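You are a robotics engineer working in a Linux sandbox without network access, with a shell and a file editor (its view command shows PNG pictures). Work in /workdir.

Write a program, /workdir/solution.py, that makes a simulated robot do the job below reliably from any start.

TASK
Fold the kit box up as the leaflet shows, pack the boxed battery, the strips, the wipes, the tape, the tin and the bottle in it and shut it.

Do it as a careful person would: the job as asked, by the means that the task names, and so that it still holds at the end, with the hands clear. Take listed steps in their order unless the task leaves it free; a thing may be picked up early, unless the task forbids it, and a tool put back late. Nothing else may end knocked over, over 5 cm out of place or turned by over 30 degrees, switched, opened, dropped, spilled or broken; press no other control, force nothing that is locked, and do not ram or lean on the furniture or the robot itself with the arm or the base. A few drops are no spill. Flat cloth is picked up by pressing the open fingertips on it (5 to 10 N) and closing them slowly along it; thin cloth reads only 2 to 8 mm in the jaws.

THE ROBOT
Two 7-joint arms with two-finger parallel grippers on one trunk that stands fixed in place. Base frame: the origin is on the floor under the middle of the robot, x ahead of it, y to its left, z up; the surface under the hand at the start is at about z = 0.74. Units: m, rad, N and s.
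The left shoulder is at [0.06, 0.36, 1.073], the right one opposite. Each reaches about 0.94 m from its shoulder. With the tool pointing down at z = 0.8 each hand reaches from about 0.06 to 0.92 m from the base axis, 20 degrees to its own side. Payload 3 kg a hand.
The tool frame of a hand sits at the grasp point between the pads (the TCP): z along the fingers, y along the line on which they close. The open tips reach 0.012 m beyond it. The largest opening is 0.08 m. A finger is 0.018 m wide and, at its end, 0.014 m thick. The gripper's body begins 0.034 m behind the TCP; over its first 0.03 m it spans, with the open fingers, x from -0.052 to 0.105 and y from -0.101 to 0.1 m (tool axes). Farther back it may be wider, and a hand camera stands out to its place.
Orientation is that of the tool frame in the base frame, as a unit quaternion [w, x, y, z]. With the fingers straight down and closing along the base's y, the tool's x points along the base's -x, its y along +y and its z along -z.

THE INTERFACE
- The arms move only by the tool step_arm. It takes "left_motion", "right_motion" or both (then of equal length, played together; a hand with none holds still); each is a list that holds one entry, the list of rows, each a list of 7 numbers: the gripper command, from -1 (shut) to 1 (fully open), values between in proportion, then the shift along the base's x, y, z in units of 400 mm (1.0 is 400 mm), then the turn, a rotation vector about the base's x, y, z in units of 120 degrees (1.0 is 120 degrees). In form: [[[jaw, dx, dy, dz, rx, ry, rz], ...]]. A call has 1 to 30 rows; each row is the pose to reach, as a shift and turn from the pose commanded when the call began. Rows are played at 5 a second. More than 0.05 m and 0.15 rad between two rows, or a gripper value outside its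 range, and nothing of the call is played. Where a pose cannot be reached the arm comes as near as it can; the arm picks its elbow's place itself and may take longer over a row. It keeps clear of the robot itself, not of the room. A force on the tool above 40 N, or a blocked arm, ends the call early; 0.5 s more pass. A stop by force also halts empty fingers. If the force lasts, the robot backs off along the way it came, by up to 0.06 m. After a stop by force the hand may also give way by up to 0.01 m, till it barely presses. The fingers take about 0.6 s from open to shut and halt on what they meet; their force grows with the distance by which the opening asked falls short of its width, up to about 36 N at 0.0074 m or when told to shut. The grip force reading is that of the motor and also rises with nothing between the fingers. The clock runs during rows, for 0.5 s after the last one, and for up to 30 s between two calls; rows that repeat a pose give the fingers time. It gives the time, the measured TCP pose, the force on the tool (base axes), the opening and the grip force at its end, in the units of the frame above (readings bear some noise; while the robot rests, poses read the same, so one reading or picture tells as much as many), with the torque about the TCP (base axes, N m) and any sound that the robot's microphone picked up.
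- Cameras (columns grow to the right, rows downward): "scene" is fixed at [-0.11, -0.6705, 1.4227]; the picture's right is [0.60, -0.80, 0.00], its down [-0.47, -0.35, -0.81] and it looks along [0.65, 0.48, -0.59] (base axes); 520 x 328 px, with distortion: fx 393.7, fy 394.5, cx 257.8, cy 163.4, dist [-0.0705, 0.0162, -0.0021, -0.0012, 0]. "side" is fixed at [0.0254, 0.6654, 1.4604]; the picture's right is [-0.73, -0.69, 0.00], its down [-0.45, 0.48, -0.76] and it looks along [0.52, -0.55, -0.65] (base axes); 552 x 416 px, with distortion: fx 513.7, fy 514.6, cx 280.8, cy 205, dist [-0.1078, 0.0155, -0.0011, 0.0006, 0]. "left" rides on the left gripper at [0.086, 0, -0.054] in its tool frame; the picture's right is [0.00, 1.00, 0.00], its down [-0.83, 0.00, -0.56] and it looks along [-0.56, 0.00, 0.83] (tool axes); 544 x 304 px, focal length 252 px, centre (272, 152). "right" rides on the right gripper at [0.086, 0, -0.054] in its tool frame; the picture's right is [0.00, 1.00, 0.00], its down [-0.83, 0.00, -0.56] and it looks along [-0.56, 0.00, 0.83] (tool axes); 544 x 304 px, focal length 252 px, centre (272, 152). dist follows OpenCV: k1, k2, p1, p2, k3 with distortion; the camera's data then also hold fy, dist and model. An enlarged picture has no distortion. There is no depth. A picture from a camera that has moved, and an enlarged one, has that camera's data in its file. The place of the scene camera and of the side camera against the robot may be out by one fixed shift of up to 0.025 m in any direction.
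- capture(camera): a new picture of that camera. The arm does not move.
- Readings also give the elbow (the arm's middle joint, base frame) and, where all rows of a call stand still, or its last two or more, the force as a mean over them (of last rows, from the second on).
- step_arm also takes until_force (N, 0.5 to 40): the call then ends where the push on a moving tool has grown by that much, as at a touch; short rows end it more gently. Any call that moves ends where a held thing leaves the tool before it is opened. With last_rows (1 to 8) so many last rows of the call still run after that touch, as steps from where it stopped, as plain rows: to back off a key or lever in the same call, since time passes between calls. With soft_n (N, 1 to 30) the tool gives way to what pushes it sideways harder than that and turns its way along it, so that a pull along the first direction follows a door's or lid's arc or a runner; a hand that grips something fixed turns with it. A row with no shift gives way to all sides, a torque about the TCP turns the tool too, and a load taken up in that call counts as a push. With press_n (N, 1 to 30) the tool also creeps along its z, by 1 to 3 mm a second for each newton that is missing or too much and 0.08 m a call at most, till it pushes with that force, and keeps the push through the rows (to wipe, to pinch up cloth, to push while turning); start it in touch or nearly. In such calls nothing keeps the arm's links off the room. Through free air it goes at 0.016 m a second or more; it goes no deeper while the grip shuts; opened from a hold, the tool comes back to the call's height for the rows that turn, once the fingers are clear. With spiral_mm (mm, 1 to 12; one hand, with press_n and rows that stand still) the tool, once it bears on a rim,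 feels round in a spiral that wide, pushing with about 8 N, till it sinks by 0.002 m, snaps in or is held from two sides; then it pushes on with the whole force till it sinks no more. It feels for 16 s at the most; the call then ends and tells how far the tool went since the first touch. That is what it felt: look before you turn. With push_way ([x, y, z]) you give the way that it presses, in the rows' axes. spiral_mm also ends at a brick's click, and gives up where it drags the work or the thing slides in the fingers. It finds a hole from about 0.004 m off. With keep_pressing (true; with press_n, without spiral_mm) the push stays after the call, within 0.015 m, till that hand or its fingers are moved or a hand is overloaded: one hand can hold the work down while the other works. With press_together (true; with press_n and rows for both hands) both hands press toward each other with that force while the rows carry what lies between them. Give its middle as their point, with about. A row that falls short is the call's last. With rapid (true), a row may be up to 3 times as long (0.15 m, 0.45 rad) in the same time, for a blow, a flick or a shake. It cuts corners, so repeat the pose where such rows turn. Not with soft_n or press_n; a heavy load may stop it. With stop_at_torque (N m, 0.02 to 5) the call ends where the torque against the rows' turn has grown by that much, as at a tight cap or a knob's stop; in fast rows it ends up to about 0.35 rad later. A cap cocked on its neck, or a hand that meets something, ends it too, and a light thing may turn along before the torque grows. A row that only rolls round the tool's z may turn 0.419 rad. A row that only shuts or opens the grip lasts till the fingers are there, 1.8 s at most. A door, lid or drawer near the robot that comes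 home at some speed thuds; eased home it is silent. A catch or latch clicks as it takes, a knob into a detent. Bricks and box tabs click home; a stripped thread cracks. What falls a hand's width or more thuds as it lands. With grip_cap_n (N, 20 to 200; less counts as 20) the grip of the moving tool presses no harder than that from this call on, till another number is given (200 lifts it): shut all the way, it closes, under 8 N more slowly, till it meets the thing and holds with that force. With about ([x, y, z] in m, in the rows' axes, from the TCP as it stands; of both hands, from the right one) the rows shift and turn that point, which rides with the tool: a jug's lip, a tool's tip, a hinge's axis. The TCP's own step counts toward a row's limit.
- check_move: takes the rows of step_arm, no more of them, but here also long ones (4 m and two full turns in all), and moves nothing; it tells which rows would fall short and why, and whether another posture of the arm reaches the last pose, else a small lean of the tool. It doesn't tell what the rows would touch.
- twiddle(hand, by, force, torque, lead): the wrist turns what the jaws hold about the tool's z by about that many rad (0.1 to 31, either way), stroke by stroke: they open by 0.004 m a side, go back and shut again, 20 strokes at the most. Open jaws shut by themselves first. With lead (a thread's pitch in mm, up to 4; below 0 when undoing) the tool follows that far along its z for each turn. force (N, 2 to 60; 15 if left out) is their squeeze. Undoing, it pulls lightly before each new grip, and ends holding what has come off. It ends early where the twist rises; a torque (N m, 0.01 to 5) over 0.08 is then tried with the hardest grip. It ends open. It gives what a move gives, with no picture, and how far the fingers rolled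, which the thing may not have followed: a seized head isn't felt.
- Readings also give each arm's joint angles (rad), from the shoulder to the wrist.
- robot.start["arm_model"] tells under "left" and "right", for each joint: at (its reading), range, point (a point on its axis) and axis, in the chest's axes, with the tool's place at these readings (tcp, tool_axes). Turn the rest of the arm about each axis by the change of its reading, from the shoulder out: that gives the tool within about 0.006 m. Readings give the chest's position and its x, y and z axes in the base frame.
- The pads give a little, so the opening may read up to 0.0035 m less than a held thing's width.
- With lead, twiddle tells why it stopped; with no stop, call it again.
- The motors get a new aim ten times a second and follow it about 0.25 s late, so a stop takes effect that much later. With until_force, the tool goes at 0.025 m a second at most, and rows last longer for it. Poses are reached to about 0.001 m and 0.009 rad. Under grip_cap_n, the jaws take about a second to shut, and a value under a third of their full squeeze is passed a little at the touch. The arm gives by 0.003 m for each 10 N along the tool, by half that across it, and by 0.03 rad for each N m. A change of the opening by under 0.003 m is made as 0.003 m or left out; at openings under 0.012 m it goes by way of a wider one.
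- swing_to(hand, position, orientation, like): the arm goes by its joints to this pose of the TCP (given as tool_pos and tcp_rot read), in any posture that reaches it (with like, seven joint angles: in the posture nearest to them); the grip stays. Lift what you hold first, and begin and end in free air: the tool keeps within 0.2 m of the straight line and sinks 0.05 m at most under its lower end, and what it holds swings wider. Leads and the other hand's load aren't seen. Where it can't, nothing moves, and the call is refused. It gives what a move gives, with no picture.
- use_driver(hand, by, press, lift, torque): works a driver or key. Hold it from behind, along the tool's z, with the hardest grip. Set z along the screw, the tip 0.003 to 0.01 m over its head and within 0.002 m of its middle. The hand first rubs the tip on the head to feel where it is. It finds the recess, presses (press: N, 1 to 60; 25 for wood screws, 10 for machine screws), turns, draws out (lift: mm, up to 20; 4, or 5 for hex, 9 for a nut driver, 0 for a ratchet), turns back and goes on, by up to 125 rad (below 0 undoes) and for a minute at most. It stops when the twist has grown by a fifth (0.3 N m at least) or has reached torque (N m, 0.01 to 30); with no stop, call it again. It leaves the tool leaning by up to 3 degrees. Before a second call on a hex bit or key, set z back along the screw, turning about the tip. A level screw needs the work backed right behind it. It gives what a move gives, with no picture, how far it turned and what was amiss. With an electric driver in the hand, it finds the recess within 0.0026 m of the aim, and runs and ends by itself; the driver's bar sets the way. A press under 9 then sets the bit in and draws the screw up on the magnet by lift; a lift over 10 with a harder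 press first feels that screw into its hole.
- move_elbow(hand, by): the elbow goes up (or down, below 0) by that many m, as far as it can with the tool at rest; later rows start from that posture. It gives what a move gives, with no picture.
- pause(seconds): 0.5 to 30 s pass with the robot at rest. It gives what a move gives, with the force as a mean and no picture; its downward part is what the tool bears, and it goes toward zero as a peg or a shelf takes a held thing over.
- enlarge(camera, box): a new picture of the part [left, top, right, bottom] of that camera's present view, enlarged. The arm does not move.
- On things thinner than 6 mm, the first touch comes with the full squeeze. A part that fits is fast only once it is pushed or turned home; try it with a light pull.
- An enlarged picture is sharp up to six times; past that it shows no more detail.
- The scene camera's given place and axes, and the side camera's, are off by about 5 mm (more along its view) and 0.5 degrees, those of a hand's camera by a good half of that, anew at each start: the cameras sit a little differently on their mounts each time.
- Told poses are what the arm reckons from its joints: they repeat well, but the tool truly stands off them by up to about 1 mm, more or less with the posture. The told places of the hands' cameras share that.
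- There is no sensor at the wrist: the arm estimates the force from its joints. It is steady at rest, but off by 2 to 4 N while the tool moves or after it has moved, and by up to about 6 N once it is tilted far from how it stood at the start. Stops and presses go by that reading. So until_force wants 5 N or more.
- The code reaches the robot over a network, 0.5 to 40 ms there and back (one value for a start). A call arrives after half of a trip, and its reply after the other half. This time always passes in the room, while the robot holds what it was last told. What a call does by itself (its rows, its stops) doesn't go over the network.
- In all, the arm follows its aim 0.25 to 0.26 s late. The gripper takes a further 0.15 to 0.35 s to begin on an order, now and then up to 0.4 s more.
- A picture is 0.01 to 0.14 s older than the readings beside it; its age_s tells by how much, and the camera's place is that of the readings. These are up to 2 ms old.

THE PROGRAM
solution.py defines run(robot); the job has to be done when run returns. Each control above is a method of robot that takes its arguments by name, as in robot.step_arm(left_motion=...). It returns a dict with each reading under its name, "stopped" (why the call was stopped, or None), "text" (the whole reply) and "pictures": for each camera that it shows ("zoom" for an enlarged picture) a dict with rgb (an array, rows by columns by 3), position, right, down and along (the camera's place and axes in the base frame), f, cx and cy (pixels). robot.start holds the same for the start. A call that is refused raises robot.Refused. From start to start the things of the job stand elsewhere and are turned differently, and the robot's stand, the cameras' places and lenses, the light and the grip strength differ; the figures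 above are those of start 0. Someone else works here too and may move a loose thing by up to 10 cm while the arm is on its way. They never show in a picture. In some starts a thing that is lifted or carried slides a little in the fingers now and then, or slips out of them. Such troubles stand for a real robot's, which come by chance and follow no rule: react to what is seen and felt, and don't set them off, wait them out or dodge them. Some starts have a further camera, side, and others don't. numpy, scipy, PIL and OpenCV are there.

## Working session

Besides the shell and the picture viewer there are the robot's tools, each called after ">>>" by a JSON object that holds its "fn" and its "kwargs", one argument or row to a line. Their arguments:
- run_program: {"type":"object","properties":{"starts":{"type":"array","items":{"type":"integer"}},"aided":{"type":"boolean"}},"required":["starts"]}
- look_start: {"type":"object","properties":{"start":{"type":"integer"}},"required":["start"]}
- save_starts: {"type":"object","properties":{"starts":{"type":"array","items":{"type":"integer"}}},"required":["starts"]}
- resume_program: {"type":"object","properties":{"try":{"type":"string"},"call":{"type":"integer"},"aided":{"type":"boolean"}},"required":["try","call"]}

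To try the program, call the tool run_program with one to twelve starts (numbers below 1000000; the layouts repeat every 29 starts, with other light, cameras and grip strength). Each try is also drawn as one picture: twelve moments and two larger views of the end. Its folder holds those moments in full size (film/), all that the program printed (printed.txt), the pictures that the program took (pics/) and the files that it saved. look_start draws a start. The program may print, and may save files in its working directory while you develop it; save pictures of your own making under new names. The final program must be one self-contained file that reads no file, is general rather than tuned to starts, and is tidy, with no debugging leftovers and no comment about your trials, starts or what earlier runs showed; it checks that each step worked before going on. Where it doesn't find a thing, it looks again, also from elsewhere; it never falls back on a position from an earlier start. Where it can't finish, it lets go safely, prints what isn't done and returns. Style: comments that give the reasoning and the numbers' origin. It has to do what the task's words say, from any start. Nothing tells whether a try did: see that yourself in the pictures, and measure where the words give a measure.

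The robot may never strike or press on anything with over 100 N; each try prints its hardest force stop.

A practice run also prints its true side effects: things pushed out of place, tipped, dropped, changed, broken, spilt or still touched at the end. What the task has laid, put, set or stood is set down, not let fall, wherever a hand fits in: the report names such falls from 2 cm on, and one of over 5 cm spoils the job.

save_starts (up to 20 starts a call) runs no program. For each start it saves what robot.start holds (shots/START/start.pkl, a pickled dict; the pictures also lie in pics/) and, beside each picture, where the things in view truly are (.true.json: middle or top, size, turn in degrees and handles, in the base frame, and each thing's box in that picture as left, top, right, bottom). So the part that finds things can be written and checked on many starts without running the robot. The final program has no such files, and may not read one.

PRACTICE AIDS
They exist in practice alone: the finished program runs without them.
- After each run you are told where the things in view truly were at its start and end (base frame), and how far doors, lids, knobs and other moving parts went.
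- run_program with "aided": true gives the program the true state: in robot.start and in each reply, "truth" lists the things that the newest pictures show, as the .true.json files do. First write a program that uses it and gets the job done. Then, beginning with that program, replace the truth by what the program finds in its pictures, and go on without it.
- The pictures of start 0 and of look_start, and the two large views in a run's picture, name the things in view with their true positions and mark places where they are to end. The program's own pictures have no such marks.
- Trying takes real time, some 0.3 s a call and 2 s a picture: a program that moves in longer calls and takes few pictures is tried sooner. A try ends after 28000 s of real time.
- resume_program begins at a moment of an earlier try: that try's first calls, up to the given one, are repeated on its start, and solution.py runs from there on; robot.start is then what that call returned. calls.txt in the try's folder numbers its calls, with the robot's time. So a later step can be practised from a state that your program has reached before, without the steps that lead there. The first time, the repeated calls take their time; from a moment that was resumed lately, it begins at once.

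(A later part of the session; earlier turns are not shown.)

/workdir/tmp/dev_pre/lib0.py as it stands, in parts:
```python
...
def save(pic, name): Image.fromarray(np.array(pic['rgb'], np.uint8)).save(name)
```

View /workdir/runs/098_start2107/film.png

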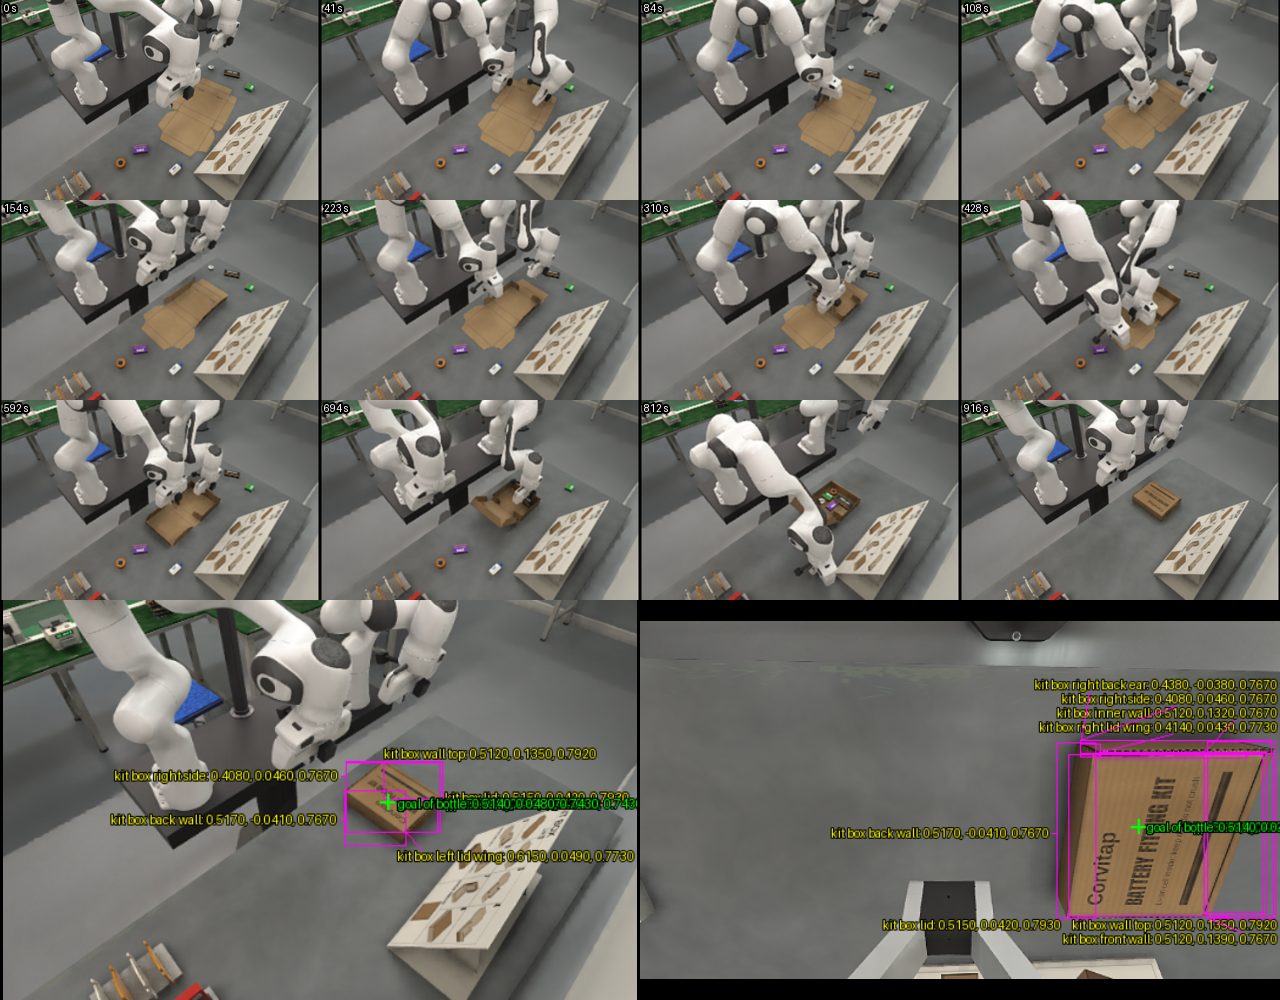

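View /workdir/runs/098_start2109/film.png

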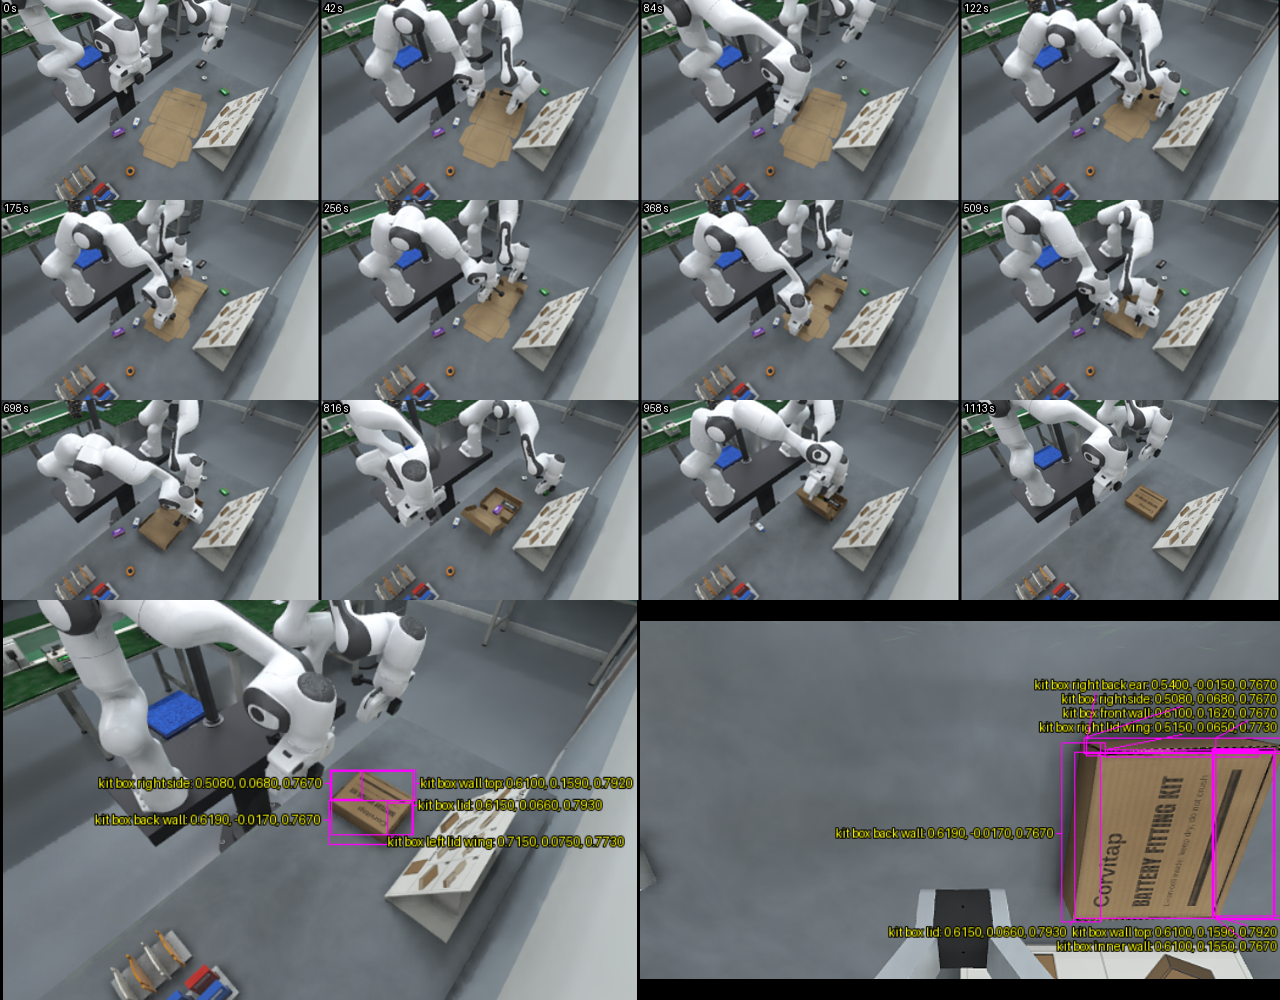

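```bash
cd /workdir; for s in 2105 2106 2107 2109; do echo $s; ls runs/098_start$s; ls runs/098_start$s/pics | grep png | wc -l; ls runs/098_start$s/pics | grep png | tail -22 | tr '\n' ' '; echo; done; for s in runs/098_start*; do echo $s $(grep -ci thud $s/calls.txt); done; tail -5 runs/098_start2109/calls.txt | cut -c1-250
```

```text
2105
calls.txt
film
film.png
pics
printed.txt
solution.py
102
449_right.png 454_left.png 462_right.png 466_left.png 471_right.png 478_left.png 481_right.png 487_left.png 494_right.png 498_left.png 503_right.png 510_left.png 514_right.png 525_right.png 530_left.png 538_right.png 542_left.png 543_right.png 547_left.png 548_right.png 575_left.png 576_right.png 
2106
calls.txt
film
film.png
pics
printed.txt
solution.py
90
397_right.png 409_right.png 414_left.png 421_right.png 425_left.png 431_right.png 437_left.png 440_right.png 445_left.png 452_right.png 457_left.png 462_right.png 468_left.png 472_right.png 477_left.png 484_right.png 489_left.png 490_right.png 494_left.png 495_right.png 523_left.png 524_right.png 
2107
calls.txt
film
film.png
pics
printed.txt
solution.py
94
424_left.png 427_right.png 432_left.png 438_right.png 443_left.png 448_right.png 454_left.png 457_right.png 462_left.png 470_right.png 474_left.png 479_right.png 486_left.png 490_right.png 496_left.png 502_right.png 506_left.png 507_right.png 511_left.png 512_right.png 540_left.png 541_right.png 
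2109
calls.txt
film
film.png
pics
printed.txt
solution.py
116
541_right.png 552_right.png 558_left.png 567_left.png 568_right.png 574_left.png 575_right.png 577_left.png 578_right.png 602_left.png 603_right.png 609_left.png 610_right.png 614_right.png 619_left.png 626_right.png 630_left.png 631_right.png 635_left.png 636_right.png 662_left.png 663_right.png 
runs/098_start2101 0
runs/098_start2102 0
runs/098_start2103 0
runs/098_start2104 0
runs/098_start2105 0
runs/098_start2106 0
runs/098_start2107 0
runs/098_start2108 0
runs/098_start2109 0
runs/098_start2110 0
runs/098_start2111 0
runs/098_start2112 0
603 1110.3 s step_arm
604 1111.5 s step_arm
605 1112.6 s step_arm
606 1112.6 s capture
607 1112.7 s capture
```

```bash
cd /workdir; python3 - <<'E'
from PIL import Image, ImageDraw
import glob
rows=[]
for s in (2105,2106,2107,2109):
    fs=sorted(glob.glob(f'runs/098_start{s}/pics/*.png'))
    pick=fs[-6:-4]
    ims=[Image.open(f).convert('RGB') for f in pick]
    for im,f in zip(ims,pick): ImageDraw.Draw(im).text((4,4),f,fill=(255,255,0))
    rows.append(ims)
W,H=rows[0][0].size
out=Image.new('RGB',(2*W,4*H))
for i,r in enumerate(rows):
    for j,im in enumerate(r): out.paste(im,(j*W,i*H))
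out.save('tmp/packed098.png')
E
```

```text
(no output)
```

View /workdir/tmp/packed098.png

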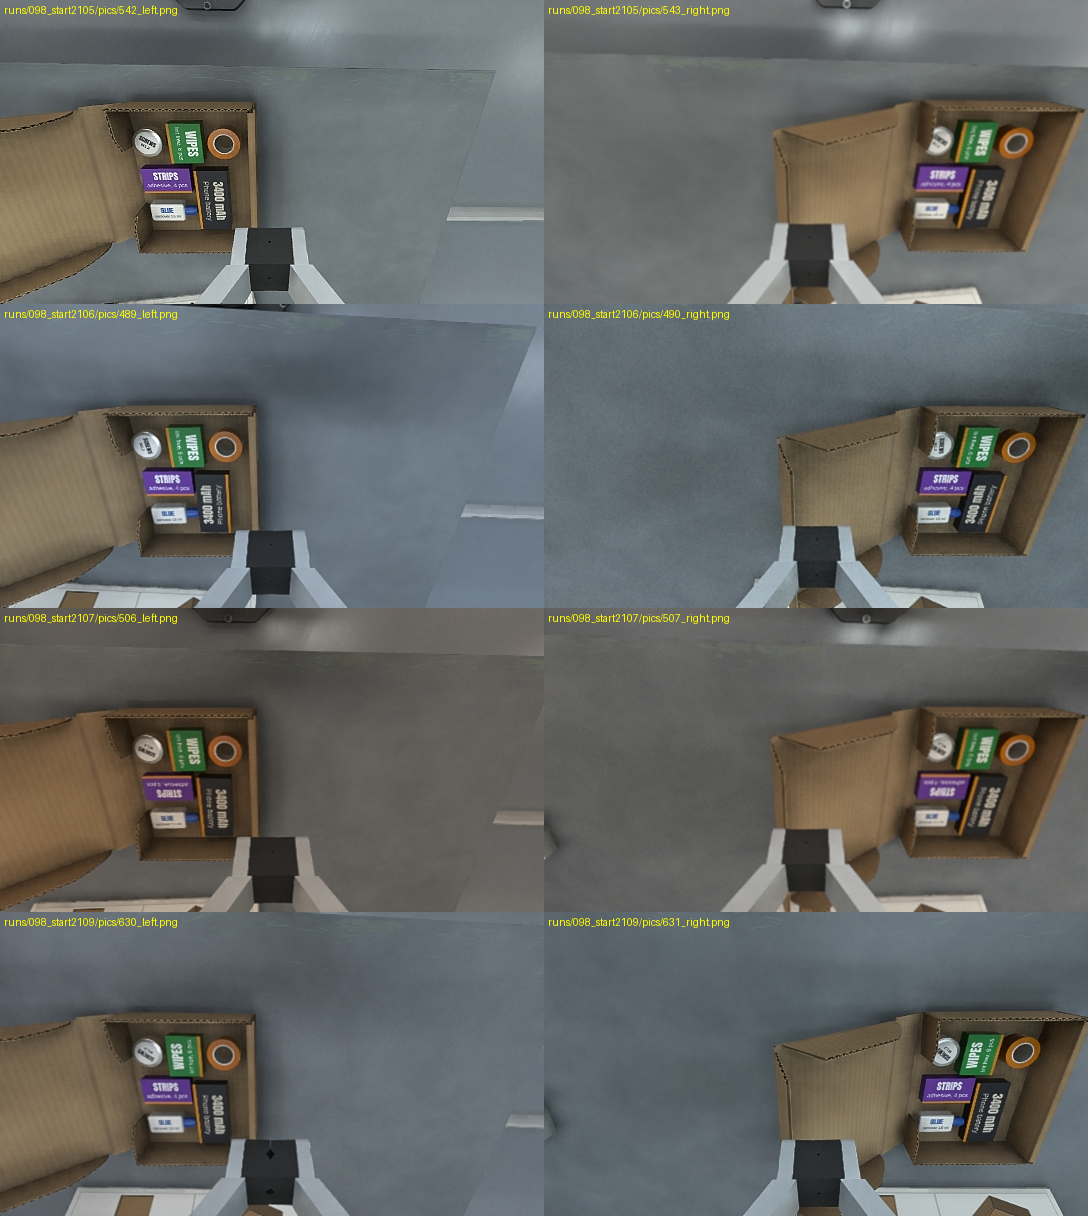

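```bash
cd /workdir; cmp solution.py runs/098_start2112/solution.py && echo "same as run"; grep -nE "DEV|open\(|truth|pickle|imwrite|\.save\(|np\.load|TODO|debug|trial|earlier run|start [0-9]+" solution.py | head; grep -n "^import\|^from" solution.py; grep -n "print(" solution.py; sed -n 1,30p solution.py; python3 - <<'E'
from PIL import Image, ImageDraw
fs=['541_right','552_right','558_left','567_left','568_right','574_left','577_left','602_left']
out=Image.new('RGB',(2*544,4*304))
for i,f in enumerate(fs):
    im=Image.open(f'runs/098_start2109/pics/{f}.png').convert('RGB'); ImageDraw.Draw(im).text((4,4),f,fill=(255,255,0))
    out.paste(im,((i%2)*544,(i//2)*304))
out.save('tmp/back2109.png')
E
```

```text
same as run
11:import collections
12:import contextlib
13:import itertools
14:import re
16:import cv2
17:import numpy as np
18:from scipy.spatial.transform import Rotation
2242:                print(f'{name}, attempt {self.attempt + 1}: {why}')
2247:        print('The box is folded, packed and shut.')
2254:        print('Not done:', ', '.join(name for name in STEPS if name not in self.done))
"""Folds the kit box as the leaflet shows, packs the six items in it and shuts the lid.

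The two hand cameras find everything. A model of the blank, with an angle for each crease, is fitted to the card's
outline in their pictures. That gives the box's place before each step, and shows afterwards whether the step worked.
One hand pins the card while the other folds. Held for 6 s, a crease springs back to 0.6 of its angle, so each is bent
well past the angle at which it has to rest. After an upset the hands let go, look again and repeat the step.

Lengths are in mm, angles in degrees and forces in N. The robot's figures come from its description and its arm model,
those of the blank and the items are their own dimensions, and the ways of the fingers follow from both.
"""
import collections
import contextlib
import itertools
import re

import cv2
import numpy as np
from scipy.spatial.transform import Rotation

DEG = np.pi / 180
UP = np.array([0.0, 0.0, 1.0])
HANDS = ('left', 'right')
# From the robot's data: the shoulders' axes, the fingertips in tool axes, and how far the wrist lies behind the TCP.
SHOULDERS = {'left': np.array([60.0, 360.0]), 'right': np.array([60.0, -360.0])}
TIP = np.array([0.0, 0.0, 12.0])
WRIST = 207.0
# With the fingers straight down at the table, the wrist gets 805 mm from the shoulder's axis; 20 are kept in hand.
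REACH = 785
# The table's given height and the card's thickness. Where a millimetre counts, the fingers feel for the card.
TABLE = 740.0
```

View /workdir/tmp/back2109.png

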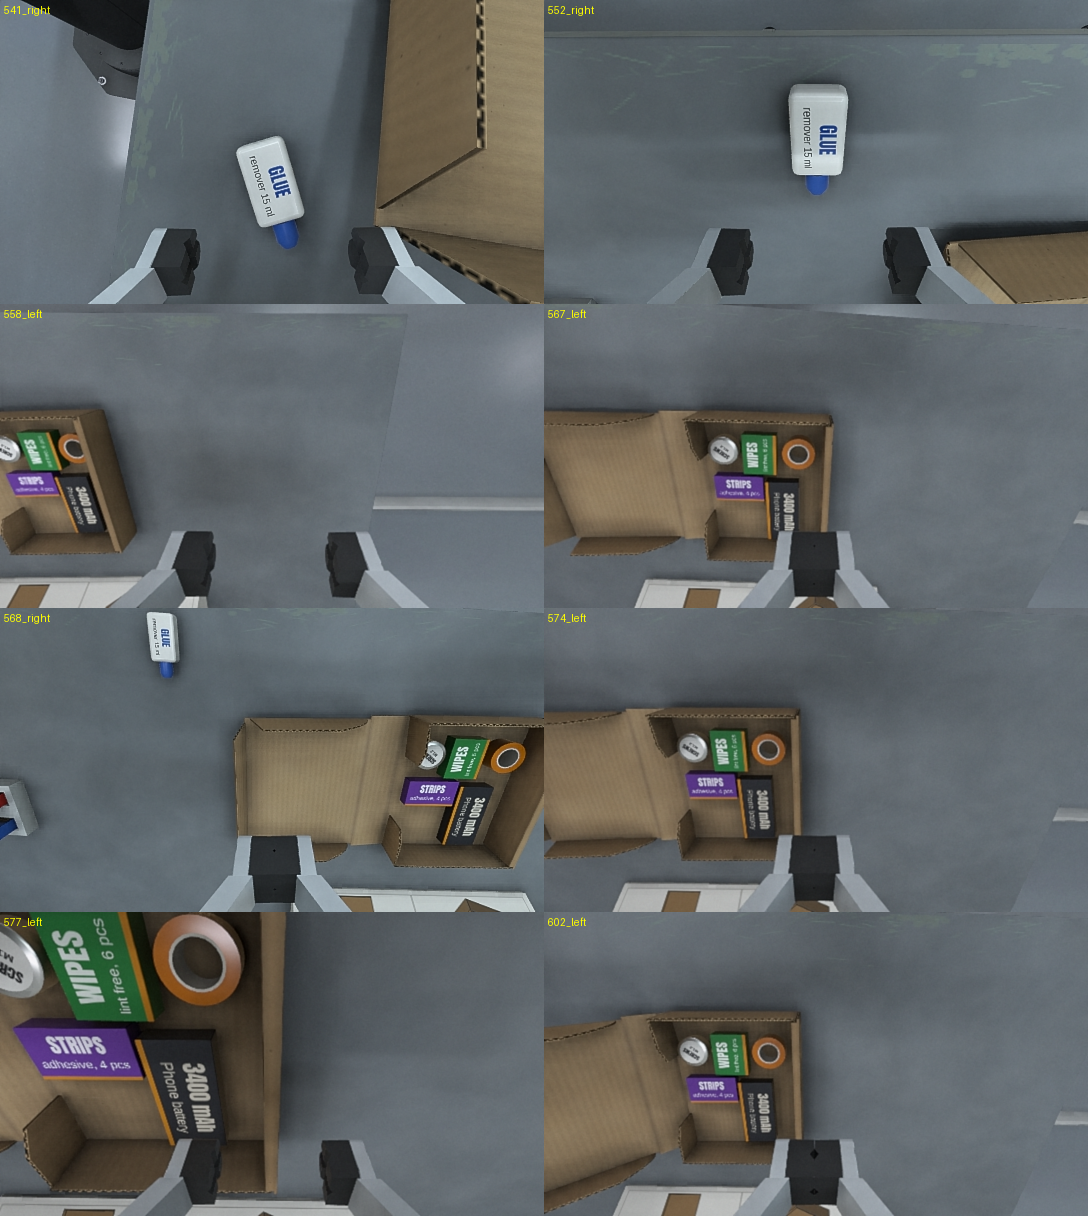

